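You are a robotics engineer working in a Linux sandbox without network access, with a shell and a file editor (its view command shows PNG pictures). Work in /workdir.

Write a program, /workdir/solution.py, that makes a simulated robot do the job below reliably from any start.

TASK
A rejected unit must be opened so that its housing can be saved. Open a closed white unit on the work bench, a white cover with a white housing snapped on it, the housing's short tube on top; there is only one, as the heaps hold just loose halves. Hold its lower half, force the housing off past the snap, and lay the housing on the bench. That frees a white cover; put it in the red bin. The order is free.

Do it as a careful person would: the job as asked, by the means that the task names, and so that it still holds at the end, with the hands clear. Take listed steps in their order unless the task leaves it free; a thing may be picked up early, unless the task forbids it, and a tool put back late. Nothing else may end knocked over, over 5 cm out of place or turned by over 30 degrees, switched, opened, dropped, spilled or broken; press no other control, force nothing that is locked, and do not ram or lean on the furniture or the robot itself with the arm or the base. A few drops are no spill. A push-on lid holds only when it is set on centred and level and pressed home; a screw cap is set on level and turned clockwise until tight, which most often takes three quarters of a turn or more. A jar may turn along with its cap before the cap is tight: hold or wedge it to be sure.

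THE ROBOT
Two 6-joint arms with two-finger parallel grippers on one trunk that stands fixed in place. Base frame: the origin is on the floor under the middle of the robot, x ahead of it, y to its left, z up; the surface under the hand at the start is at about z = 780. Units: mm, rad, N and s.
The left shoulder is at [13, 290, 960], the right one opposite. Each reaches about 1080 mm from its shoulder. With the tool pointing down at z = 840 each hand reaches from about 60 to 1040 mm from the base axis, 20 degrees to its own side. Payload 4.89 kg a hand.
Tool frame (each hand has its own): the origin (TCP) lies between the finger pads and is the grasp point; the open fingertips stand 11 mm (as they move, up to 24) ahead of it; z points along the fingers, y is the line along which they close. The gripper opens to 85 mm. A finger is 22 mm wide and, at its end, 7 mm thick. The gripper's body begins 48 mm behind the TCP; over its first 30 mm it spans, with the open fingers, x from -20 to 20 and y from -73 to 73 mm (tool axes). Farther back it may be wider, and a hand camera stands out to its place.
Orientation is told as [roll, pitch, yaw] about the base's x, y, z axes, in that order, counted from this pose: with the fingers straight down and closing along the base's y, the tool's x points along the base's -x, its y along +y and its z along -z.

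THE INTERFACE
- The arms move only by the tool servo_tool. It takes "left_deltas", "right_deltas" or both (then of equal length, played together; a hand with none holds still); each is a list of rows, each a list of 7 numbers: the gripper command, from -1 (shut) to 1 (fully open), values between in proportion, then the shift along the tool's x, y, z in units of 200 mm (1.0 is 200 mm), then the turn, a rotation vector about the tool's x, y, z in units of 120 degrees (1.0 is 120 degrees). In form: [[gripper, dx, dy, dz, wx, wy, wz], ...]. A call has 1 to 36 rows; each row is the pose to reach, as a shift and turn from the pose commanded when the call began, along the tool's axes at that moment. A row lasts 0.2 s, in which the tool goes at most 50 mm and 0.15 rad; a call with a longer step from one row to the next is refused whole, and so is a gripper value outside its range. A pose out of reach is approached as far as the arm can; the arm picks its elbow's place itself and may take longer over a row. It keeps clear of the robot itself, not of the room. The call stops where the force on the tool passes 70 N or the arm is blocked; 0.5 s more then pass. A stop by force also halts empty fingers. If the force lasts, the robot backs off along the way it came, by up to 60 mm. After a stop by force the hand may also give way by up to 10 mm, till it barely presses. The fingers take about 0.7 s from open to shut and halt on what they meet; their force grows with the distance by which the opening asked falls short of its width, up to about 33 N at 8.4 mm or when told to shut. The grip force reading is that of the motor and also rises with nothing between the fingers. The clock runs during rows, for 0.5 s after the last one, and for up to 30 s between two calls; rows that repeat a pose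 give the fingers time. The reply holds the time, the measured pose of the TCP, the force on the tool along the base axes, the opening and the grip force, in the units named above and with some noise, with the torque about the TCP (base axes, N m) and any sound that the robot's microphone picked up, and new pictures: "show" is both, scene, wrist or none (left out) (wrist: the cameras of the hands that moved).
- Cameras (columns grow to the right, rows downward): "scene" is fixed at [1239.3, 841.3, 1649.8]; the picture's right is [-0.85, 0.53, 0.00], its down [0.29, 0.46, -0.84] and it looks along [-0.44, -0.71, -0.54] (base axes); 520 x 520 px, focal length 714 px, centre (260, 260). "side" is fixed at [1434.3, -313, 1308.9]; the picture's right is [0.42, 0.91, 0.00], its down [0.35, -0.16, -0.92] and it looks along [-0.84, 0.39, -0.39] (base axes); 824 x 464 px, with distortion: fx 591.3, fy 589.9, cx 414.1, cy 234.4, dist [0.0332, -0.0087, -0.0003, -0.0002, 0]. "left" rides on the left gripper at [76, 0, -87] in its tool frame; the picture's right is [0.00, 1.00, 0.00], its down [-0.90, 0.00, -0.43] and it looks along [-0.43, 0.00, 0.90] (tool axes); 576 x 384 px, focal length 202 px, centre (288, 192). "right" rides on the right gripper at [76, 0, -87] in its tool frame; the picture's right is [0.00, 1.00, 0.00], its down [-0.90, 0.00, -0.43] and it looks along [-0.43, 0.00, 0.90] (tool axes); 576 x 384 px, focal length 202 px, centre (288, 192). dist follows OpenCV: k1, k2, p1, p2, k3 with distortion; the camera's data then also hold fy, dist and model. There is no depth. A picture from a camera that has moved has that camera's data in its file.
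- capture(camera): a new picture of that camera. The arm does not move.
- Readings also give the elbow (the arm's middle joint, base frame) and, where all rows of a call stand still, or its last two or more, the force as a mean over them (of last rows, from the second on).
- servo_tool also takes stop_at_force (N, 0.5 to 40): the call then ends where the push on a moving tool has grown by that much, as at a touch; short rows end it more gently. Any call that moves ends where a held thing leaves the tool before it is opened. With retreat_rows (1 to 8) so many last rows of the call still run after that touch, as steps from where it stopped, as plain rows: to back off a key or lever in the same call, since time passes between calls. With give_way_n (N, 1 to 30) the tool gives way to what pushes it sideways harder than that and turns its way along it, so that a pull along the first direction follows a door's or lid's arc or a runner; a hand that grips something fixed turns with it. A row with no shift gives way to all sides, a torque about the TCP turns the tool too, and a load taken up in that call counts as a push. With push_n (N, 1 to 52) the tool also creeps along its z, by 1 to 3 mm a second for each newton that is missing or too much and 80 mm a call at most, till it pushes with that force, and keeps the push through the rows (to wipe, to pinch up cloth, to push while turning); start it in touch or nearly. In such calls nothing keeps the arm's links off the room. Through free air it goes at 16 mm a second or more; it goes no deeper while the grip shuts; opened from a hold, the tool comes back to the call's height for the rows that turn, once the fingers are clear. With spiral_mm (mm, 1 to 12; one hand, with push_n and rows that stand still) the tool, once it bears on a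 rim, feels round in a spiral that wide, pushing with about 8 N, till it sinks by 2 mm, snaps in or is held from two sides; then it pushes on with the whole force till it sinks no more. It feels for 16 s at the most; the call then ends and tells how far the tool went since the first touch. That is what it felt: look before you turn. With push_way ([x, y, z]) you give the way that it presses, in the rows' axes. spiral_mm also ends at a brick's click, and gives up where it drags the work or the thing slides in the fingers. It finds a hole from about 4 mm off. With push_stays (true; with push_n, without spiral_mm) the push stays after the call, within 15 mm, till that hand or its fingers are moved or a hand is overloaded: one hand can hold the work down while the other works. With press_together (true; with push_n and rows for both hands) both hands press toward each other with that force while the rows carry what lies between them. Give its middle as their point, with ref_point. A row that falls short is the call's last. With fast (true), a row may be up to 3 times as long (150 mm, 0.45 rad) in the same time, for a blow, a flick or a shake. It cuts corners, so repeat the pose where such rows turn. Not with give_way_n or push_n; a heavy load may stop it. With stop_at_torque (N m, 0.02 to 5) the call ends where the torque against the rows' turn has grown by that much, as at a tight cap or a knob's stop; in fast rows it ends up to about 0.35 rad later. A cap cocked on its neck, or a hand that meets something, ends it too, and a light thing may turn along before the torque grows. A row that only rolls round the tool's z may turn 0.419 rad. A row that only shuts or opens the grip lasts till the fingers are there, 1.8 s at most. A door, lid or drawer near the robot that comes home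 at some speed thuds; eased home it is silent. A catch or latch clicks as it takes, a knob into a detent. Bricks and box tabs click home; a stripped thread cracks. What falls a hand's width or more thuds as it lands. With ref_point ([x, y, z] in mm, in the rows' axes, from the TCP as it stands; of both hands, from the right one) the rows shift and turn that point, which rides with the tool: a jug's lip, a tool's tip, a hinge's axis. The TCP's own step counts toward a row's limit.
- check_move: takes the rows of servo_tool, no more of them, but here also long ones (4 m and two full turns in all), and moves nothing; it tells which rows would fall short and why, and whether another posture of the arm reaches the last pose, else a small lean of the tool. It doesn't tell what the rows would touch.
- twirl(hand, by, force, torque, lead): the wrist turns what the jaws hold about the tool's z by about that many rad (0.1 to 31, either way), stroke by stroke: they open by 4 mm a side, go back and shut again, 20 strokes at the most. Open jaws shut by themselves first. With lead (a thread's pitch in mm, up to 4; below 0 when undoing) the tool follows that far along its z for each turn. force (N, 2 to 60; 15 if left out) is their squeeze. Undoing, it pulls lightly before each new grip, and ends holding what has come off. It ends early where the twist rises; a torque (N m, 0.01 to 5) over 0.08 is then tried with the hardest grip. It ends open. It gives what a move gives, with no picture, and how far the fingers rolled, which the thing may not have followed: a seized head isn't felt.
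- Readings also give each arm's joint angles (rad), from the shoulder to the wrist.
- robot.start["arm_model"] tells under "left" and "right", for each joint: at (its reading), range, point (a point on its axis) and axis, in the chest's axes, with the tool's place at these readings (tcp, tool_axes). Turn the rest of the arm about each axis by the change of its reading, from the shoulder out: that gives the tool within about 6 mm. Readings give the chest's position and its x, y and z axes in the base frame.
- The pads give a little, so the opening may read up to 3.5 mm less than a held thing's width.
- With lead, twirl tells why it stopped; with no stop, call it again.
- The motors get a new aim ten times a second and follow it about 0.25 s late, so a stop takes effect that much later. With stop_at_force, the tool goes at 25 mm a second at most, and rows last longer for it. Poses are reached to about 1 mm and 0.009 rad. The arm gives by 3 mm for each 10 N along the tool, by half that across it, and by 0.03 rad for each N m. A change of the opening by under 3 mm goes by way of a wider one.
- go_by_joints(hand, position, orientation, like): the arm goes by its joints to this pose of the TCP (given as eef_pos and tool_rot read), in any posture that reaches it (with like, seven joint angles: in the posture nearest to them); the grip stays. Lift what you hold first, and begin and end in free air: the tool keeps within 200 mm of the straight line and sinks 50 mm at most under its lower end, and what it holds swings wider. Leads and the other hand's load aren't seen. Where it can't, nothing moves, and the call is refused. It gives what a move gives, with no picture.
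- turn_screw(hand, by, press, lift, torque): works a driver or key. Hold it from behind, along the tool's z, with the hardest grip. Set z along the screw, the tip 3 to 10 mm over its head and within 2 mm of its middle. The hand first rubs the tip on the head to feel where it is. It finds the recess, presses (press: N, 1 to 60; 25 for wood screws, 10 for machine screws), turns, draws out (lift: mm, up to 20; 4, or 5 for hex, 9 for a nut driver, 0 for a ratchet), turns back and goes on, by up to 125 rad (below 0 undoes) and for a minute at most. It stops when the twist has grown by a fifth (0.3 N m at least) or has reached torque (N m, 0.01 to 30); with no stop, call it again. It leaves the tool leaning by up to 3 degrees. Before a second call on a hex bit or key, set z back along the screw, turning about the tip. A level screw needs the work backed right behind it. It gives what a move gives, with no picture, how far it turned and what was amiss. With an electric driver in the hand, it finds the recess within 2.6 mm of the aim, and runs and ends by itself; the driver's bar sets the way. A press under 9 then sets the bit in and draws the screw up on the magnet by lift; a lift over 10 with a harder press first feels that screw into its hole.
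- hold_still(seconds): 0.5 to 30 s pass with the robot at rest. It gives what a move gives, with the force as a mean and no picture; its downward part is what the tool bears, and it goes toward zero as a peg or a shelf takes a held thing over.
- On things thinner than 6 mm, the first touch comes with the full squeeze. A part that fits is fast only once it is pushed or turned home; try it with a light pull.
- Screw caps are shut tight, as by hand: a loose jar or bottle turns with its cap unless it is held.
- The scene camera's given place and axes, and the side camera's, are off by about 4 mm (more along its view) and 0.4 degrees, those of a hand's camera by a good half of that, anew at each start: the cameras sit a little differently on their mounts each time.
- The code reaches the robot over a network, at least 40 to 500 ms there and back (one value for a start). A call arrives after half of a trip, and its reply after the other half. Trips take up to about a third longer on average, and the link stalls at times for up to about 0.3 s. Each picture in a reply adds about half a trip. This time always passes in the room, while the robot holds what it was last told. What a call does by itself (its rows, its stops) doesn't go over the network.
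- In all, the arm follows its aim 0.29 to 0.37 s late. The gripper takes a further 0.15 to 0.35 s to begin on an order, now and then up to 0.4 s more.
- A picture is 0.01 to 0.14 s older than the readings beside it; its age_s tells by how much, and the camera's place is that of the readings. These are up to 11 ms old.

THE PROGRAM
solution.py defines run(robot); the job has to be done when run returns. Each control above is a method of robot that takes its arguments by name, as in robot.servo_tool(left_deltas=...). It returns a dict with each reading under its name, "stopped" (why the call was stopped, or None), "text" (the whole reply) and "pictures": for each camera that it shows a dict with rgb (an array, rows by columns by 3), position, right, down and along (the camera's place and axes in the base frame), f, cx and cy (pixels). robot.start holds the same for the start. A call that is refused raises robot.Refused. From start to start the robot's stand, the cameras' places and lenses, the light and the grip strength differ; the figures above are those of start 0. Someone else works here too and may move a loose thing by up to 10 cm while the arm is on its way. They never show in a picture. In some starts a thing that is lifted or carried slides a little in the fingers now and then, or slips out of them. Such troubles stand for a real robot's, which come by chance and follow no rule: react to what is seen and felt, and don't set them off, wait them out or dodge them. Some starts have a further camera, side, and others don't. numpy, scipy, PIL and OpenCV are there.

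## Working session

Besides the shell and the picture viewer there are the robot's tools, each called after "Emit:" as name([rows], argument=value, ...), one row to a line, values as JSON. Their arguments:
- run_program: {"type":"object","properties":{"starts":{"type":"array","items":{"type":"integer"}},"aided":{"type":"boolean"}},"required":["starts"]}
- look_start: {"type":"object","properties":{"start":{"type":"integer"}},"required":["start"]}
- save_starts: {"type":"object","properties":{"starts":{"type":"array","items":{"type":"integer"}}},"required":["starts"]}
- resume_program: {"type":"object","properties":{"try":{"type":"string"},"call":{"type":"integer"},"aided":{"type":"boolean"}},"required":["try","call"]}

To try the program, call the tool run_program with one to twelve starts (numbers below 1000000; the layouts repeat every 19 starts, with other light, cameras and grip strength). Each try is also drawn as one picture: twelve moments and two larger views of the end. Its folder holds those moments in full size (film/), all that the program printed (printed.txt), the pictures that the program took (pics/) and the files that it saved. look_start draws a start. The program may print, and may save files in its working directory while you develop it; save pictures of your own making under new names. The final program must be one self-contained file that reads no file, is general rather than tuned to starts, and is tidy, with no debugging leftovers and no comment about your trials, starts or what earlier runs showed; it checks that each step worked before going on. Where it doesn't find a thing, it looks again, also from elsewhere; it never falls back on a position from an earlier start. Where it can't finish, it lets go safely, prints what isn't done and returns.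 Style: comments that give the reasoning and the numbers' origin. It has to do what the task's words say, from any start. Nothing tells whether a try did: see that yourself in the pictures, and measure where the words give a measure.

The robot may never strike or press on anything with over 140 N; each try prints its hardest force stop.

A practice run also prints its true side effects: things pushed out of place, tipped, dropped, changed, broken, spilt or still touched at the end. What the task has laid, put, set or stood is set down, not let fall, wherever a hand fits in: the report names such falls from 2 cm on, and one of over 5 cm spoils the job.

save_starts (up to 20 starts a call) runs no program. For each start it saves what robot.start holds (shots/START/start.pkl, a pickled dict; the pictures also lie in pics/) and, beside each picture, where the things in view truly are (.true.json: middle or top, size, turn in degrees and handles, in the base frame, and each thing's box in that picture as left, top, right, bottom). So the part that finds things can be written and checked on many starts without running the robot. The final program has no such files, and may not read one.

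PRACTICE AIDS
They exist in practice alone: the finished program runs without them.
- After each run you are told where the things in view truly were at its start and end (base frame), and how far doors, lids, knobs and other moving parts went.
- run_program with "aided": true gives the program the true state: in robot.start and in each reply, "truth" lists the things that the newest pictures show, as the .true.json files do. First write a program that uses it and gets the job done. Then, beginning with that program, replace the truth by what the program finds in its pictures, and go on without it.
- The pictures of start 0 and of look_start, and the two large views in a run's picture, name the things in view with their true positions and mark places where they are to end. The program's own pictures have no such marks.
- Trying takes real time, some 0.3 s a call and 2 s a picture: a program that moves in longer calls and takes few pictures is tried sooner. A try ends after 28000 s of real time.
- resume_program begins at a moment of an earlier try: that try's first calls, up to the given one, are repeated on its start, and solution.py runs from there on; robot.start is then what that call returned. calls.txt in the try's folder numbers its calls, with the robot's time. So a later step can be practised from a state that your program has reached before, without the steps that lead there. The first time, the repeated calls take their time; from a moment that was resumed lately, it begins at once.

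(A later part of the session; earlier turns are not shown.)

```bash
cd /workdir && ls dev runs | head -100 && wc -l dev/p*.py && cat dev/mk.sh && cat dev/p6_job.py
```

```text
dev:
ba.py
chaos.py
chaos1.py
dragtest.py
e1.py
e2.py
e3.py
e4.py
e5.py
e6.py
lib.py
mk.sh
mont.py
ov.py
p1_geo.py
p2_shape.py
p3_see.py
p4_old.py
p4_room.py
p5_arms.py
p6_job.py
p6_old.py
rect.py
rel.py
rel1.py
resume.py
sum.sh
t1.py
t10.py
t11.py
t12.py
t13.py
t14.py
t15.py
t16.py
t2.py
t3.py
t4.py
t5.py
t6.py
t7.py
t8.py
t9.py
tail.py
tri.py
views.pkl
vs.py

runs:
002_start0
003_start0
004_start0
005_start0
006_start0
006_start3
006_start6
006_start9
007_start3
008_start0
009_start0
010_start1
010_start2
010_start3
010_start4
010_start5
010_start6
010_start7
010_start8
011_start0
011_start1
011_start2
011_start3
011_start6
011_start8
012_start2
013_start10
013_start11
013_start12
013_start2
013_start6
013_start9
014_start10
015_start6
016_start6
017_start19
017_start20
017_start21
017_start22
017_start23
017_start24
017_start25
017_start26
017_start27
017_start28
017_start29
017_start30
018_start20
019_start20
020_start0
   83 dev/p1_geo.py
  132 dev/p2_shape.py
  149 dev/p3_see.py
  145 dev/p4_old.py
  166 dev/p4_room.py
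  133 dev/p5_arms.py
  513 dev/p6_job.py
  455 dev/p6_old.py
 1776 total
#!/bin/bash
cd /workdir
{ cat dev/p1_geo.py dev/p2_shape.py dev/p3_see.py dev/p4_room.py dev/p5_arms.py dev/p6_job.py; for f in "$@"; do cat dev/$f.py; done; } > solution.py
python -c "import solution" && wc -l solution.py


# ---------------------------------------------------------------- the job

# Tool poses in the part frame.
# On the tube: the fingertips reach 22 mm down it, 3 mm short of the deck, and
# the camera is over the wavy end, from where it sees most of the housing.
TUBE_GRIP = pose(axes(-Z, -Y), [0, 0, 1.5])
# On the rim: from the round end, with the tips 2 mm short of the boss.  The
# 22 mm pads lie beneath the seam, with their upper edge 2 mm under it, so they
# bear on the cover alone.
PAD = 11.0
RIM_GRIP = pose(axes(-Y, -Z), [0, SIDE_END + 2 + fingertips(WIDTH), SEAM - 2 - PAD])
# These two grips are at right angles.  With the unit tipped by 45 degrees both
# hands slant down to it, each from its own side, and clear the bench.
TIPPED = axes([0, -1, 1], X)
WORK_HEIGHT = BENCH + 88    # of the mouth: the unit's lowest corner is 64 mm below it
# For a look over the bench the tool leans forward, so that the fingers hide
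# less.  Hands wait at the first outlook, above the tallest things on the bench.
LOOKING = turn(Y, -30) @ DOWN
OUTLOOKS = [(440, 230), (560, 160), (380, 160), (540, 330)]
HIGH = BENCH + 350
MATCH = 0.42        # agreement of a part in full view is 0.45 to 0.7, of other things under 0.37
SNAP_LIMIT = 35.0   # the snap gives at about 15 N; more means that both halves are pinched


class Job(Arms):
    def __init__(self, robot):
        super().__init__(robot)
        self.opened = self.housing_laid = self.cover_binned = False
        self.map = self.first_map = self.bin = None
        self.pinch_shift = np.zeros(3)      # what missed pinches have taught, in the part frame

    def steps_left(self):
        """The steps that can be taken next, first one that empties a hand.  Each
        begins with whatever is in the hands, and is done or raises a Setback."""
        if not self.opened:
            return [self.open_unit]
        housing = [] if self.housing_laid else [self.lay_housing]
        cover = [] if self.cover_binned else [self.bin_cover]
        return housing + cover if "right" in self.load else cover + housing

    def open_unit(self):
        self.part_hands()
        if "right" not in self.load:
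            self.pick_up(UNIT, "right")
        self.force_apart()

    def lay_housing(self):
        self.part_hands()
        if "right" not in self.load:
            self.pick_up(HOUSING, "right")
        at = self.set_down("right", aside=(0, -90))     # out of the left hand's way
        at = self.find_again(HOUSING, "right", at)
        self.map.mark(apply(at, HOUSING.middle)[:2], 55, free=False)
        del self.lost[HOUSING]
        self.housing_laid = True

    def bin_cover(self):
        self.part_hands()
        if "left" not in self.load and not self.cover_in_bin():
            self.pick_up(COVER, "left")
        if "left" in self.load:
            self.put_in_bin()
            if not self.cover_in_bin():
                raise Setback("the cover is not to be seen in the bin")
        self.cover_binned = True

    # ------------------------------------------------------------ finding

    def stand_back(self, hands=HANDS, outlook=OUTLOOKS[0]):
        x, y = outlook
        goals = {hand: pose(LOOKING, [x, y if hand == "left" else -y, HIGH]) for hand in hands}
        if any(gap(self.tool(hand), goal)[0] > 20 for hand, goal in goals.items()):
            for hand in hands:
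                self.rise(hand, BENCH + 190)
            self.go(**goals)

    def surveys(self, hand, near=None):
        """Pictures of the bench, each time from another place: from where the
        hands are, if that is high enough, from the outlooks and from above the
        given point."""
        if min(self.tool(h)[2, 3] for h in HANDS) > HIGH + 20:
            yield [self.look(h) for h in HANDS]
        for outlook in OUTLOOKS:
            self.stand_back(outlook=outlook)
            yield [self.look(h) for h in HANDS]
            if near is not None and outlook == OUTLOOKS[0]:
                self.go(**{hand: pose(LOOKING, [min(near[0], 800) - 130, near[1], BENCH + 250])})
                yield [self.look(hand)]

    @staticmethod
    def fit_lying(shape, views, xy):
        """The shape's best pose on the bench within 20 mm of xy, and its agreement.
        A cover on its back looks just like an upright one sunk 12 mm into the
        bench, so the fit that stays on the bench is preferred."""
        shifts = grid(range(-20, 21, 5), range(-20, 21, 5), [0])
        fits = [search(shape, views, [shape.resting(up, yaw, xy) for yaw in range(0, 360, 15)], shifts, keep=4)
                for up in shape.rests]
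        return max(fits, key=lambda f: f[1] - 0.015 * abs(apply(f[0], shape.points)[:, 2].min() - BENCH))

    def recognise(self, shape, views, spots):
        """The part's pose at that one of these spots which shows it best, or None.
        The two halves have one outline, so the other must fit worse."""
        other = {COVER: HOUSING, HOUSING: COVER}.get(shape)
        for at, score in sorted((self.fit_lying(shape, views, xy) for xy in spots), key=lambda f: -f[1]):
            if score > MATCH and (other is None or score > self.fit_lying(other, views, apply(at, shape.middle))[1]):
                return at
        return None

    def find(self, shape, hand):
        """The part's pose on the bench.  So that a loose half is never taken for
        one that has slipped, that is sought only near where it fell, and only
        where nothing white lay before: that reads over 0.55, a stain under 0.4."""
        near, all_views = self.lost.get(shape), []
        for views in self.surveys(hand, near):
            all_views += views
            self.map = BenchMap(all_views)
            spots = self.map.white_spots()
            if near is not None:
                spots = [xy for xy in spots if np.linalg.norm(xy - near[:2]) < 300
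                         and self.first_map.read(self.first_map.white, circle(xy, 22)).mean() < 0.47]
            at = self.recognise(shape, views, spots[:4])
            if at is not None:
                self.map.mark(apply(at, shape.middle)[:2], 60 if shape is COVER else 70, free=True)
                self.first_map = self.first_map or self.map
                return at
        raise Setback(f"the {shape.name} is not to be seen")

    def find_again(self, shape, hand, at):
        """Its pose from close by, wherever it may have been moved meanwhile."""
        view, middle = self.look(hand), apply(at, shape.middle)[:2]
        spots = [xy for xy in BenchMap([view]).white_spots() if 15 < np.linalg.norm(xy - middle) < 150]
        fit = self.recognise(shape, [view], [middle] + spots[:2])
        if fit is None:
            raise Setback(f"the {shape.name} is no longer where it was")
        # The camera may be some 5 mm off along its view; the bench's height is surer.
        height = apply(fit, shape.points)[:, 2].min() - BENCH
        return shifted(fit, view.axes[:, 2] / -view.axes[2, 2] * np.clip(height, -6, 6))

    def check_hold(self, hand, views):
        """See how the part sits in the fingers.  It may have slid along the
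        pads or swung between them, and the round tube may have spun."""
        load, tool = self.load[hand], self.tool(hand)
        pads = pose(position=[0, 0, 10])
        turns = grid(range(-32, 33, 8), [-10, 0, 10]) if hand == "right" else grid(range(-96, 97, 8), [0])
        guesses = [tool @ pads @ pose(turn(Y, swing) @ turn(Z, spin)) @ inverse(pads) @ load.in_hand
                   for swing, spin in turns]
        shifts = grid(range(-12, 13, 3), [0], range(-6, 16, 3)) @ tool[:3, :3].T
        at, score = search(load.shape, views, guesses, shifts)
        if score > 0.25:    # less than in full view: the part is in the hand's shade
            load.in_hand = inverse(tool) @ at
        return score > 0.25

    # ------------------------------------------------------------ picking up and setting down

    def tube_grasp(self, at):
        """The grasp on the tube.  A wrist at its limit may take it a little turned."""
        for spin in (0, -15, 15):
            grasp = at @ TUBE_GRIP @ pose(turn(Z, spin))
            if self.reaches("right", grasp):
                return grasp
        raise Setback("the tube is out of reach")

    def flats_grasp(self, at):
        """The grasp on a cover that lies on the bench, or None if there is no room
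        for it: upright, across the flat sides and clear of the boss, the tips
        just off the bench.  Only with its camera over the round end will the
        hand fit into the bin."""
        x, y, _ = apply(at, [0, SIDE_END + 5 + PAD, SOLE])
        for spin in (0, -7, 7):
            grasp = pose(turn(Z, spin) @ axes(-Z, at[:3, 1]), [x, y, BENCH + 0.5 + fingertips(WIDTH)])
            if room_by_bin(apply(inverse(self.bin) @ grasp, hand_points(WIDTH + 16))) > 8 and self.reaches("left", grasp):
                return grasp
        return None

    def hover(self, shape, hand, at):
        """Look down on the part, and follow it till it is where it was last seen."""
        for _ in range(4):
            if shape is COVER:      # with the fingers above the bin's walls
                place = np.r_[apply(at, [0, 0, SOLE])[:2], BENCH + BIN_TOP[2] + 25]
                goals = [pose(turn(Z, spin) @ axes(-Z, at[:3, 1]), place) for spin in (0, -20, 20)]
                self.go(left=next((goal for goal in goals if self.reaches(hand, goal)), goals[0]))
            else:
                self.go(right=self.tube_grasp(at) @ pose(position=-70 * Z))
            before, at = at, self.find_again(shape, hand, at)
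            distance, spin = gap(before, at)
            if distance < 12 and spin < 10:
                break
        return at

    def pick_up(self, shape, hand):
        # The tube gets 11 mm of play a side, the cover 8.
        width, wide_open = (WIDTH, WIDTH + 16) if shape is COVER else (TUBE, TUBE + 22)
        for laden in list(self.load):
            self.set_down(laden)
        self.fingers(hand, 85)
        at = self.find(shape, hand)
        self.stand_back([h for h in HANDS if h != hand and self.tool(h)[2, 3] < HIGH - 30])
        self.fingers(hand, wide_open)
        at = self.hover(shape, hand, at)
        grasp = self.flats_grasp(at) if shape is COVER else self.tube_grasp(at)
        if grasp is None:
            self.drag_clear(at)
            raise Setback("there was no room to take the cover; it has been slid into the open")
        try:
            self.go(**{hand: grasp @ pose(position=-45 * Z)})
            self.creep(hand, grasp, slack=4)
            if abs(self.fingers(hand, 0) - width) > 2:
                raise Setback(f"the fingers missed the {shape.name}")
        except Setback:
            self.fingers(hand, wide_open)
            self.draw_back(hand, 70)
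            if shape is COVER and self.map.read(self.map.room(), apply(at, shape.middle)[:2]) < 75:
                self.drag_clear(self.hover(shape, hand, at))
            raise
        self.load[hand] = Load(shape, inverse(self.tool(hand)) @ at, self.opening(hand))
        self.lost.pop(shape, None)
        self.go(step=15.0, **{hand: shifted(self.tool(hand), 30 * Z)})

    def drag_clear(self, at):
        """Slide a cover that lies too close to something into the open.  The shut
        fingers lean that way, so that their leading edge hooks into its hole."""
        hole = apply(at, [0, 0, SEAM if at[2, 2] > 0 else SOLE])
        way = self.map.way_out(apply(at, COVER.middle)[:2], 110)
        hooks = []
        for veer, camera in grid([0, -25, 25, -50, 50], [1, -1]):
            ahead = turn(Z, veer) @ unit(way)
            rotation = axes(-Z - 0.45 * ahead, camera * ahead)
            hook = pose(rotation, hole + 2 * ahead - rotation @ [camera * PAD, 0, fingertips(0)])
            room = room_by_bin(apply(inverse(self.bin) @ hook, hand_points(0)))
            if self.reaches("left", shifted(hook, 100 * Z), hook):
                hooks.append((min(room, 15) - 0.05 * abs(veer) - camera, hook))
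        if not hooks:
            raise Setback("the cover is out of reach")
        hook = max(hooks, key=lambda h: h[0])[1]
        self.fingers("left", 0)
        self.go(left=shifted(hook, 125 * Z))
        self.go(step=20.0, left=shifted(hook, 30 * Z))
        try:
            touched = self.go(step=2.0, touch=3.0, left=shifted(hook, (BENCH - 4 - hole[2]) * Z))
            if touched and self.tool("left")[2, 3] < hook[2, 3] + 12:   # higher, it is on something else
                self.lost[COVER] = hole + way
                self.go(step=5.0, push=4.0, left=shifted(self.tool("left"), way))
        finally:
            self.rise("left", BENCH + 150)

    def lowest(self, hand):
        """The height of the held part's lowest point."""
        return apply(self.held(hand), self.load[hand].shape.points)[:, 2].min()

    def lower_onto(self, hand, level):
        """Lower the held part by feel, and press it down lightly so that it
        stands when it is let go.  Tells whether that is within 15 mm of the
        level: the part may have slid unseen, or a finger may land first."""
        def with_part_at(height):
            return {hand: shifted(self.tool(hand), (height - self.lowest(hand)) * Z)}

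        if self.lowest(hand) > level + 35 and self.go(step=10.0, touch=5.0, **with_part_at(level + 25)):
            return False
        if not self.go(step=3.0, touch=3.0, **with_part_at(level - 15)):
            return False
        self.play({hand: [self.tool(hand)] * 5}, push=3.0)
        return self.lowest(hand) < level + 15

    def set_down(self, hand, aside=(0, 0)):
        """Set the held part on a clear place of the bench and draw the hand
        away.  Returns the part's pose."""
        shape = self.load[hand].shape
        for place in self.lost.values():
            self.map.mark(place[:2], 90, free=False)
        for _ in range(3):
            xy = self.map.clear_spot(apply(self.held(hand), shape.middle)[:2] + aside, enough=90)
            if hand == "right":     # held by the tube, it can be laid just as it will rest
                self.check_hold(hand, [self.look(hand)])
                yaw = np.degrees(np.arctan2(*self.held(hand)[1::-1, 0]))
                goal = shifted(shape.resting(shape.rests[0], yaw, xy), 30 * Z) @ inverse(self.load[hand].in_hand)
            else:
                goal = shifted(self.tool(hand), np.r_[xy - apply(self.held(hand), shape.middle)[:2], 0])
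            self.go(step=25.0, **{hand: goal})
            if self.lower_onto(hand, BENCH):
                at = self.held(hand)
                self.fingers(hand, min(self.opening(hand) + 22, 85))
                self.lost[shape] = apply(at, shape.middle)
                self.draw_back(hand, 70)
                return at
            self.go(step=15.0, **{hand: shifted(self.tool(hand), 30 * Z)})
        raise Setback(f"the {shape.name} doesn't come to rest on the bench")

    # ------------------------------------------------------------ opening the unit

    def present(self):
        """Bring the unit to the tipped pose with the left hand facing it, and
        return its pose as both cameras see it."""
        # The low cameras stand some 130 mm to each side of the unit.
        x, y = self.map.clear_spot([self.held("right")[0, 3] - 20, 10], enough=90, span=130)
        aim = pose(TIPPED, [x, y - 20, WORK_HEIGHT])
        self.fingers("left", 46)
        self.go(step=25.0, right=aim @ inverse(self.load["right"].in_hand))
        if gap(self.tool("left"), aim @ RIM_GRIP)[0] > 200:
            self.go(left=aim @ pose(position=[0, 170, -10]) @ RIM_GRIP)
        self.go(left=aim @ pose(position=[0, 75, -10]) @ RIM_GRIP)
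        for _ in range(3):
            seen = self.check_hold("right", [self.look(hand) for hand in HANDS])
            tips = apply(inverse(self.load["right"].in_hand), [0, 0, fingertips(TUBE)])
            if not seen or tips[2] > -9:    # too little of the tube is left between the pads
                break
            distance, spin = gap(self.held("right"), aim)
            if distance < 8 and spin < 6:
                return self.held("right")
            self.go(step=15.0, right=aim @ inverse(self.load["right"].in_hand))
        self.draw_back("left", 100)
        self.set_down("right")
        raise Setback("the unit sits badly in the fingers; taking it afresh")

    def pinch_cover(self, at):
        """Take the cover's rim with the left hand, and return the unit's pose as
        felt.  The rim is only 6 mm high, so half-open fingers first feel for the
        underside, between the round end and the pins."""
        def left(x, y, z):
            return at @ pose(RIM_GRIP[:3, :3], [x, y, z])

        under = SOLE - PAD
        self.go(left=left(0, 62, under - 6))
        self.creep("left", left(0, 32, under - 6))
        touched = self.go(step=1.5, touch=3.0, left=left(0, 32, under + 9))
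        miss = (inverse(at) @ self.tool("left"))[2, 3] - under
        self.go(left=left(0, 32, under + miss - 4))
        if not touched or miss < -4:
            raise Setback("the cover's underside is not where it was seen")
        self.fingers("left", 80)
        self.creep("left", left(*(RIM_GRIP[:3, 3] + miss * Z + self.pinch_shift)))
        width = self.fingers("left", 0)
        if abs(width - WIDTH) > 1.5:
            # Too wide is on the boss; a little narrow, on the round end; else under the rim.
            self.pinch_shift += 2 * Y if width > WIDTH else -2 * Y if width > 45 else Z
            raise Setback("the fingers missed the cover's flat sides")
        return shifted(at, miss * at[:3, 2])

    def pull(self, n):
        """Draw the housing off along n, 4 mm at a time: the arms give, so that
        each step adds about 5 N.  Returns when the hands have come apart."""
        def spread():
            return n @ (self.tool("right")[:3, 3] - self.tool("left")[:3, 3])

        first, slack = spread(), self.tool("right")
        for _ in range(10):
            self.play({"right": [shifted(self.tool("right"), 4 * n)] * 3})
            force, moved = -n @ self.now["right_mean force"], spread() - first
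            if moved > 6 and force < 2.5:
                return
            if not self.heard_pop and (force > SNAP_LIMIT or moved > 2):
                self.pinch_shift += -Z if force > 20 else 0.5 * Z
                break
        self.go(step=5.0, right=slack)
        raise Setback("the snap didn't give")

    def force_apart(self):
        """Open the unit.  However that ends, note what each hand now holds."""
        try:
            at = self.pinch_cover(self.present())
            self.load["left"] = Load(COVER, inverse(self.tool("left")) @ at, self.opening("left"))
            self.pull(at[:3, 2])
            self.opened = True
        finally:
            self.opened |= self.heard_pop
            if self.opened and "right" in self.load:
                self.load["right"].shape = HOUSING
            elif self.opened:
                self.lost[HOUSING] = self.lost.pop(UNIT)
            elif "left" in self.load and "right" not in self.load:
                self.load["left"].shape = UNIT
                del self.lost[UNIT]
            else:
                self.lost.pop(COVER, None)
                self.fingers("left", 85)

    def part_hands(self):
        """Where the hands have been working together, give each its own room."""
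        if gap(self.tool("left"), self.tool("right"))[0] < 120:
            self.draw_back("right", 20 if "right" in self.load else 60)
            self.go(step=20.0, left=shifted(self.tool("left"), [0, 85, 10]))

    # ------------------------------------------------------------ the bin

    def see_bin(self):
        """Unless the bin's place is known, get it roughly from the waiting right
        hand or else in a survey."""
        self.stand_back(["right"])
        if self.bin is None:
            self.bin = find_bin([self.look("right")])
        surveys = self.surveys("left")
        while self.bin is None:
            views = next(surveys, None)
            if views is None:
                raise Setback("the red bin is not to be seen")
            self.bin = find_bin(views)

    def bin_has_moved(self, view):
        """Take the bin's place from a close picture, and tell whether it is
        another.  Two such pictures may differ by 12 mm."""
        before, self.bin = self.bin, find_bin([view])
        if self.bin is None:
            raise Setback("the bin is no longer where it was")
        distance, spin = gap(before, self.bin)
        return distance > 20 or spin > 6

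    def plan_bin(self):
        """Left tool poses in the bin's frame, with the cover just high enough to
        pass the front wall: before the bin, midway between its side walls, and
        over the place for the cover.  The jaws lie along the bin, where there is
        room for them.  The hand leans forward, to reach and to see, and away
        from its camera, to lift that over the side wall."""
        cover = apply(self.load["left"].in_hand, COVER.points[::5])
        points = np.vstack([hand_points(WIDTH + 12), cover])
        lift = (BIN_LIP + 15) * Z

        def best_shift(placed, xs):
            shift = max(grid(xs, range(-36, 37, 3), [0]),
                        key=lambda s: min(room_in_bin(placed + s), 25) - 0.05 * s[0] - 0.01 * abs(s[1]))
            return shift, room_in_bin(placed + shift)

        plans = []
        for side, forward, aside in grid([-1, 1], range(10, 51, 10), range(0, 21, 5)):
            tool = pose(turn(Y, -forward) @ turn(X, side * aside) @ axes(-Z, side * Y))
            tool[2, 3] = BIN_INSIDE[2] - apply(tool, points)[:, 2].min()
            placed = apply(tool, points)
            shift, room = best_shift(placed + 5 * Z, range(-40, 11, 10))
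            twist = abs(np.degrees(self.way("left", self.bin @ tool)[1][3]))
            if room > 0:
                entry = best_shift(placed + lift, shift[:1])[0]
                plans.append((0.1 * abs(forward - 20) + 0.02 * twist - min(room, 18),
                              shifted(tool, entry + lift), shifted(tool, shift + lift)))
        for _, entry, over in sorted(plans, key=lambda p: p[0]):
            gate = shifted(entry, -(BIN_TOP[0] + 115 + entry[0, 3]) * X)
            # With 15 mm to spare, as the bin's place is only roughly known.
            if self.reaches("left", *(self.bin @ p for p in (gate, shifted(over, 15 * X), shifted(over, -lift)))):
                return gate, entry, over
        raise Setback("the bin is out of reach")

    def put_in_bin(self):
        self.see_bin()
        self.rise("left", self.tool("left")[2, 3] + BENCH + BIN_LIP + 15 - self.lowest("left"))
        gate, entry, over = self.plan_bin()
        for _ in range(4):      # till a look from there asks for no great change
            self.go(step=25.0, left=self.bin @ gate)
            view = self.look("left")
            self.check_hold("left", [view])
            self.bin_has_moved(view)
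            gate, entry, over = self.plan_bin()
            distance, spin = gap(self.tool("left"), self.bin @ gate)
            if distance < 30 and spin < 15:
                break
        if max(gap(self.tool("left"), self.bin @ gate)) > 5:
            self.go(step=15.0, left=self.bin @ gate)
        self.go(step=20.0, left=self.bin @ entry)
        way_up = shifted(self.tool("left"), 60 * Z - 30 * X)
        try:
            if self.bin_has_moved(self.look("left")):
                raise Setback("the bin has been moved")
            if gap(self.tool("left"), self.bin @ over)[0] > 2:
                self.go(step=15.0, left=self.bin @ over)
            if not self.lower_onto("left", BENCH + BIN_INSIDE[2]):
                raise Setback("the hand met the bin before the cover reached its floor")
            self.lost[COVER] = apply(self.held("left"), COVER.middle)
            self.fingers("left", WIDTH + 12)
        finally:
            self.rise("left", BENCH + over[2, 3])
            self.go(step=20.0, left=way_up)

    def cover_in_bin(self):
        """Look for the cover on the bin's floor, if it left the hand near it.
        A wall may hide it in one picture and glare may feign it in one, so two
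        of three must agree."""
        self.see_bin()
        if np.linalg.norm(self.lost[COVER][:2] - self.bin[:2, 3]) > 220:
            return False
        self.rise("left", BENCH + 200)
        self.fingers("left", 85)
        side = 1 if self.tool("left")[:3, 0] @ self.bin[:3, 1] > 0 else -1
        areas = []
        for x in (-180, -120, -60):
            goal = self.bin @ pose(turn(Y, -30) @ axes(-Z, side * Y), [x, -70 * side, 210])
            if self.reaches("left", goal):
                self.go(left=goal)
                view = self.look("left")
                self.bin_has_moved(view)
                areas.append(white_in_bin(view, self.bin))
        return sum(area > 2200 for area in areas) > len(areas) / 2     # half of the cover's area

    def leave(self):
        """Set down whatever is still held, and take the hands clear."""
        for step in [self.part_hands] + [lambda h=h: self.set_down(h) for h in self.load] + [self.stand_back]:
            try:
                step()
            except (Setback, self.robot.Refused) as why:
                print("While leaving:", why)


def run(robot):
    job, patience = Job(robot), collections.defaultdict(lambda: 30)
    while steps := [step for step in job.steps_left() if patience[step] > 0]:
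        try:
            steps[0]()
        except (Setback, robot.Refused) as why:
            print("Setback:", why)
            # A slip comes by chance; anything else may well come again.
            patience[steps[0]] -= 1 if isinstance(why, Slip) else 3
    job.leave()
    steps = {"opening the unit": job.opened, "laying the housing on the bench": job.housing_laid,
             "putting the cover in the red bin": job.cover_binned}
    undone = [step for step, done in steps.items() if not done]
    print("Not done: " + ", ".join(undone) if undone else "Done: housing on the bench, cover in the red bin.")
```

```bash
cd /workdir && cat dev/p1_geo.py dev/p2_shape.py dev/p3_see.py
```

```text
"""Open the rejected unit: save its housing, put its cover in the red bin.

The right hand lifts the unit by the housing's tube and tips it by 45 degrees,
low over a clear part of the bench.  The left hand pinches the cover's rim from
the side and the right hand draws the housing off.  The housing is laid on the
bench and the cover is set down on the floor of the bin.

The parts are located by fitting their edges in the hand cameras' pictures.
Units are mm, N and degrees; a pose is a 4 x 4 matrix in the base frame.
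"""
import collections
import itertools

import cv2
import numpy as np
from scipy import ndimage, optimize
from scipy.spatial.transform import Rotation

X, Y, Z = np.eye(3)
BENCH = 780.0                       # height of the bench top, as given
DOWN = np.diag([-1.0, 1.0, -1.0])   # tool axes at roll = pitch = yaw = 0
HANDS = ("left", "right")


class Setback(Exception):
    """A step didn't work.  The job goes on from the state that it left."""


class Slip(Setback):
    """A part has fallen out of the fingers."""


# ---------------------------------------------------------------- geometry

def unit(v):
    v = np.asarray(v, float)
    return v / np.maximum(np.linalg.norm(v, axis=-1, keepdims=True), 1e-9)


def turn(axis, degrees):
    return Rotation.from_rotvec(unit(axis) * np.radians(degrees)).as_matrix()


def angle(a, b):
    """Degrees between two directions."""
    return np.degrees(np.arccos(np.clip(unit(a) @ unit(b), -1, 1)))


def axes(z, x):
    """Axes with the given z, and with x as near the given one as can be."""
    z = unit(z)
    y = unit(np.cross(z, x))
    return np.column_stack([np.cross(y, z), y, z])


def pose(rotation=np.eye(3), position=(0, 0, 0)):
    m = np.eye(4)
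    m[:3, :3], m[:3, 3] = rotation, position
    return m


def shifted(m, by):
    return pose(m[:3, :3], m[:3, 3] + by)


def apply(m, points):
    return np.asarray(points, float) @ m[:3, :3].T + m[:3, 3]


def inverse(m):
    return pose(m[:3, :3].T, -m[:3, :3].T @ m[:3, 3])


def gap(a, b):
    """Distance and angle between two poses."""
    spin = Rotation.from_matrix(a[:3, :3].T @ b[:3, :3]).magnitude()
    return np.linalg.norm(a[:3, 3] - b[:3, 3]), np.degrees(spin)


def grid(*ranges):
    return np.array(list(itertools.product(*ranges)), float)


# ---------------------------------------------------------------- the parts
# Part frame: the origin is the middle of the tube's mouth, z points out of the
# tube, y toward the body's round end, x across its two flat sides.  The sizes
# were triangulated from close pictures of the parts.

WIDTH = 64.0        # across the flat sides, alike for housing and cover
TUBE = 25.4         # the opening of fingers that hold the tube
DECK = -25.5        # the housing's top face
SEAM = -34.4        # where housing and cover meet
SOLE = -40.6        # the cover's underside: its rim is only 6 mm high
SIDE_END = -10.8    # y at which a screw boss ends the free part of one flat side
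BOSSES = [(-35.7, -34.4), (-35.7, -13.7), (-24.3, 25.7), (35.4, -44.6),
          (35.4, -39.0), (27.9, 21.9)]
CUP = (19.4, 28.8)  # a shallow cup on the housing, beside the tube
CUP_BOSSES = [(10.2, 40.6), (26.4, 41.2), (33.4, 24.2)]
PINS = [(-20.8, -32.4, -53.2), (20.4, -32.4, -53.2), (-20.5, 2.8, -53.2),
        (11.5, 19.3, -46.8)]    # under the cover: x, y, and z of the tip


def circle(centre, radius):
    a = np.linspace(0, 2 * np.pi, max(8, int(2.5 * radius)), endpoint=False)
    return np.asarray(centre) + radius * np.column_stack([np.cos(a), np.sin(a)])


def body_outline(inset=0.0):
    """A half circle, two flat sides and a wavy end, which may be set in."""
    a = np.linspace(0, np.pi, 41)
    r = WIDTH / 2
    x = np.linspace(-r, r, 27)
    y = np.interp(x, [-32, -28, -22, -15, -8, 0, 15, 21, 26, 32],
                  [-35.5, -39.5, -42.3, -44.2, -45.2, -45.6, -45.2, -46, -47.6, -49.7]) + inset
    return np.vstack([r * np.column_stack([np.cos(a), np.sin(a)]),
                      np.linspace([-r, 0], [-r, y[0]], 15)[1:-1],
                      np.column_stack([x, y]),
                      np.linspace([r, y[-1]], [r, 0], 21)[1:-1]])


def peg(centre, radius, low, high, top_radius=None):
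    foot = circle(centre, radius)
    return foot, centre + (foot - centre) * (top_radius or radius) / radius, low, high


class Shape:
    """A part as a union of upright blocks (lower outline, upper outline, low,
    high) less some hollows, with points along the edges that a camera may see."""

    CELL = 0.5
    CORNER = np.array([-45.0, -56.0, -58.0])
    CELLS = np.array([180, 210, 124])

    def __init__(self, name, blocks, hollows, rests):
        self.name = name
        self.rests = unit(rests)    # the ways it can lie: 'up' in the part frame
        self.solid = np.zeros(self.CELLS[::-1], np.uint8)
        edges = []
        for sign, group in ((1, blocks), (-1, hollows)):
            for lower, upper, low, high in group:
                self._fill(lower, upper, low, high, sign > 0)
                edges += self._edges(lower, upper, low, high, sign)
        self.points, self.along, self.outward, self.before, self.after = (
            np.concatenate(e) for e in zip(*edges))
        self.box = np.array([self.points.min(0) - 6, self.points.max(0) + 6])
        self.middle = self.box.mean(0)

    def _fill(self, lower, upper, low, high, value):
        for k in range(self.CELLS[2]):
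            t = (self.CORNER[2] + k * self.CELL - low) / (high - low)
            if 0 <= t <= 1:
                cells = (lower + t * (upper - lower) - self.CORNER[:2]) / self.CELL
                cv2.fillPoly(self.solid[k], [np.round(cells).astype(np.int32)], int(value))

    @staticmethod
    def _edges(lower, upper, low, high, sign):
        """Rims always show as edges.  An upright line shows only where the wall
        turns away from the eye, so the normals before and after it are kept."""
        n = len(lower)
        foot, head = np.c_[lower, np.full(n, low)], np.c_[upper, np.full(n, high)]
        never = np.zeros((n, 3))
        edges = []
        for rim, up in ((foot, -Z), (head, Z)):
            along = unit(np.roll(rim, -1, 0) - np.roll(rim, 1, 0))
            edges.append((rim, along, sign * np.cross(along, Z) + up, never, never))
        if sign > 0:
            after = np.cross(unit(np.roll(foot, -1, 0) - foot), Z)
            before = np.roll(after, 1, 0)
            for z in np.arange(low + 1.5, high - 1, 2.5):
                line = foot + (head - foot) * (z - low) / (high - low)
                edges.append((line, unit(head - foot), unit(before + after), before, after))
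        return edges

    def seen_from(self, eye):
        """Indices of the edge points in sight from a place in the part frame."""
        rays = unit(eye - self.points)
        keep = np.flatnonzero((rays * self.before).sum(1) * (rays * self.after).sum(1) <= 0)
        first = self.points[keep] + 0.9 * self.outward[keep]
        reach = np.r_[0:12:1.0, 12:90:2.0]
        cells = (first[:, None] + rays[keep, None] * reach[:, None] - self.CORNER) / self.CELL
        i, j, k = np.clip(np.round(cells).astype(int), 0, self.CELLS - 1).transpose(2, 0, 1)
        return keep[~self.solid[k, j, i].any(1)]

    def resting(self, up, yaw, xy):
        """Its pose lying on the bench, with its middle over xy."""
        rotation = turn(Z, yaw) @ axes(up, X).T
        x, y, _ = rotation @ self.middle
        return pose(rotation, [xy[0] - x, xy[1] - y, BENCH - (self.points @ up).min()])


def make_shapes():
    def bosses(low, high):
        return [peg(b, 2.7, low, high) for b in BOSSES]

    def slot(x):
        side = np.linspace(-26.4, -20.4, 4)
        ring = np.vstack([np.c_[np.full(4, x + 0.9), side], np.c_[np.full(4, x - 0.9), side[::-1]]])
        return ring, ring, DECK - 1, DECK

    top = [(body_outline(), body_outline(0.5), SEAM, DECK),
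           peg((0, 0), 13.0, DECK, 0, 12.3), peg(CUP, 13.0, -28.0, -19.8)]
    top += [peg(b, 2.5, -26.5, -19.8) for b in CUP_BOSSES]
    top_hollows = [peg((0, 0), 10.5, DECK, 0), peg(CUP, 11.4, -24.0, -19.8), slot(-29.4), slot(29.2)]
    bottom = [(body_outline(11.0), body_outline(), SOLE, SEAM)]     # chamfered at the wavy end
    bottom += [peg((x, y), 1.2, z, SOLE, 2.0) for x, y, z in PINS]
    hole = [peg((0, 0), 9.6, SOLE, SEAM)]
    on_pins = (-0.137, -0.165, 0.977)   # on two long pins and the short one
    return (Shape("unit", top + bottom + bosses(-37.2, -30.8), top_hollows + hole, [on_pins]),
            Shape("housing", top + bosses(SEAM, -30.8), top_hollows, [Z]),
            Shape("cover", bottom + bosses(-37.2, SEAM), hole, [on_pins, -Z]))


UNIT, HOUSING, COVER = make_shapes()


# ---------------------------------------------------------------- seeing

def fingertips(opening):
    """How far the fingertips stand ahead of the TCP.  They swing on 57 mm
    links, from the given 24 mm when shut to 11 mm when fully open."""
    return np.sqrt(57.15 ** 2 - (opening / 2 - 6.2) ** 2) - 33.15


def hand_boxes(opening):
    """Boxes round the pads, the finger links and the body, in the tool frame."""
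    w, tip = opening / 2, fingertips(opening)
    boxes = [([-38, -38, -200], [38, 38, -78]), ([-20, -40, -78], [20, 40, -48])]
    for s in (-1, 1):
        boxes += [([-12, s * (w - 1), -40], [12, s * (w + 9), tip + 1]),
                  ([-9, s * (w + 5), -40], [9, s * (w + 15), tip - 4]),
                  ([-20, s * min(w, 12), -78], [20, s * 73, tip - 56]),
                  ([-15, s * w, -60], [15, s * (w + 25), tip - 36])]
    return np.array(boxes, float)


def hand_points(opening):
    """Points all over the hand, with the camera, a 28 mm block behind its
    lens, and the box that stands out on the other side."""
    boxes = np.concatenate([hand_boxes(opening), [([-56, -18, -118], [-35, 18, -78])]])
    camera = apply(pose(turn(Y, -25.5), [76, 0, -87]), grid([-14, 0, 14], [-18, 0, 18], [-28, -14, 0]))
    return np.vstack([grid(*np.linspace(low, high, 6).T) for low, high in boxes] + [camera])


def tool_pose(reply, hand):
    rotation = Rotation.from_euler("xyz", reply[hand + "_tool_rot"]).as_matrix() @ DOWN
    return pose(rotation, reply[hand + "_eef_pos"])


def sample(image, pixels):
    flat = np.ascontiguousarray(pixels, np.float32).reshape(-1, pixels.shape[-2], 2)
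    out = cv2.remap(image, flat, None, cv2.INTER_LINEAR)
    return out.reshape(pixels.shape[:-1] + image.shape[2:])


class View:
    """One picture of a hand camera, with the hands where they then stood."""

    def __init__(self, reply, camera, loads):
        p = reply["pictures"][camera]
        self.camera = camera
        self.eye = np.array(p["position"], float)
        self.axes = np.column_stack([p["right"], p["down"], p["along"]])
        self.f, self.centre = p["f"], np.array([p["cx"], p["cy"]]) - 0.5
        self.hands = [(inverse(tool_pose(reply, h)), hand_boxes(reply[h + "_opening"])) for h in HANDS]
        self.loads = [(inverse(tool_pose(reply, h) @ load.in_hand), load.shape.box[None])
                      for h, load in loads.items()]
        self.rgb = cv2.GaussianBlur(p["rgb"].astype(np.float32), (0, 0), 0.7)
        # The green bench lacks red and the bin lacks green; white has both.  Dividing
        # by the local brightness makes the contrast the same in light and in shade.
        white = self.rgb[..., :2].min(2)
        gy, gx = np.gradient(white) / (cv2.GaussianBlur(white, (0, 0), 8) + 25)
        self.slope = np.dstack([gx, gy])
        # Edge direction as a doubled angle, of length near 1 at any clear edge.
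        self.grain = np.dstack([gx * gx - gy * gy, 2 * gx * gy]) / (gx * gx + gy * gy + 0.03 ** 2)[..., None]

    def project(self, points):
        c = (points - self.eye) @ self.axes
        return self.centre + self.f * c[..., :2] / np.maximum(c[..., 2:], 1.0)

    def shows(self, points, laden=True):
        """Which points are in the picture and not behind a hand, nor, if laden,
        behind what the hands hold."""
        pixels = self.project(points)
        free = ((pixels > 2) & (pixels < np.array(self.rgb.shape[1::-1]) - 3)).all(1)
        for to_tool, boxes in self.hands + (self.loads if laden else []):
            eye = apply(to_tool, self.eye)
            ray = apply(to_tool, points) - eye + 1e-9
            a, b = (boxes[:, 0, None] - eye) / ray, (boxes[:, 1, None] - eye) / ray
            enter, leave = np.minimum(a, b).max(2), np.maximum(a, b).min(2)
            free &= ~((enter < leave) & (leave > 0) & (enter < 1)).any(0)
        return free

    def edges(self, shape, at):
        """The shape's edge points in sight at a pose, and their normals in the picture."""
        seen = shape.seen_from(apply(inverse(at), self.eye))
        seen = seen[self.shows(apply(at, shape.points[seen]), laden=False)]
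        points = apply(at, shape.points[seen])
        along = self.project(points + shape.along[seen] @ at[:3, :3].T) - self.project(points)
        return points, unit(along[:, ::-1] * [1, -1])


def agreement(grain, pixels, normals):
    """Per point, 1 where the picture has an edge running as the model's does."""
    nx, ny = normals.T
    return (sample(grain, pixels) * np.column_stack([nx * nx - ny * ny, 2 * nx * ny])).sum(-1)


def refine(shape, views, at, reaches=(7, 5, 4, 3, 2, 2, 2)):
    """Draw the shape's edges onto the pictures' edges, looking so many pixels
    to each side.  Each camera may be off its given place, as stated, and most
    so along its view.  Returns the pose and the mean agreement there."""
    cameras = sorted({v.camera for v in views})
    off = np.zeros((len(cameras), 3))
    for reach in reaches:
        middle = apply(at, shape.middle)
        normal = np.diag(1 / np.r_[[8] * 3, [0.15] * 3, np.tile([1.1, 1.1, 2.2], len(cameras)) / 5] ** 2)
        pull = -normal @ np.r_[np.zeros(6), off.ravel()]
        for view in views:
            c = cameras.index(view.camera)
            points, normals = view.edges(shape, shifted(at, view.axes @ off[c]))
            if len(points) < 10:
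                continue
            steps = np.arange(-reach, reach + 0.1, 0.25)
            pixels = view.project(points)
            slope = sample(view.slope, pixels[:, None] + normals[:, None] * steps[:, None])
            across = np.abs((slope * normals[:, None]).sum(2))
            strength = np.maximum(2 * across - np.linalg.norm(slope, axis=2), 0)
            best = (np.sqrt(strength) * np.exp(-0.5 * (steps / (1.5 * reach)) ** 2)).argmax(1)
            miss, found = steps[best], strength[np.arange(len(best)), best]
            weight = found ** 2 / (found ** 2 + 0.04 ** 2) / (1 + (miss / (0.4 * reach)) ** 2)
            rate = np.column_stack([((view.project(points + e) - pixels) * normals).sum(1) for e in np.eye(3)])
            jacobian = np.zeros((len(points), len(pull)))
            jacobian[:, :6] = np.c_[rate, np.cross(points - middle, rate)]
            jacobian[:, 6 + 3 * c:9 + 3 * c] = rate @ view.axes
            normal += jacobian.T @ (jacobian * weight[:, None])
            pull += jacobian.T @ (miss * weight)
        step = np.linalg.solve(normal, pull)
        spin = Rotation.from_rotvec(step[3:6]).as_matrix()
        at = pose(spin, middle + step[:3] - spin @ middle) @ at
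        off += step[6:].reshape(-1, 3)
    marks = [np.zeros(10)]      # so that a shape all but out of sight scores low
    for view in views:
        points, normals = view.edges(shape, shifted(at, view.axes @ off[cameras.index(view.camera)]))
        if len(points):
            marks.append(agreement(view.grain, view.project(points), normals))
    return at, np.concatenate(marks).mean()


def search(shape, views, guesses, shifts, keep=5):
    """Try every guess at every shift on blurred edges, then refine the best few."""
    blurred = [cv2.GaussianBlur(v.grain, (0, 0), 2.0) for v in views]
    ranked = []
    for guess in guesses:
        total, count = np.zeros(len(shifts)), 10
        for view, grain in zip(views, blurred):
            points, normals = view.edges(shape, guess)
            if len(points):
                total += agreement(grain, view.project(points + shifts[:, None]), normals).sum(1)
                count += len(points)
        ranked.append((total.max() / count, shifted(guess, shifts[total.argmax()])))
    ranked.sort(key=lambda r: -r[0])
    return max((refine(shape, views, at) for _, at in ranked[:keep]), key=lambda r: r[1])
```

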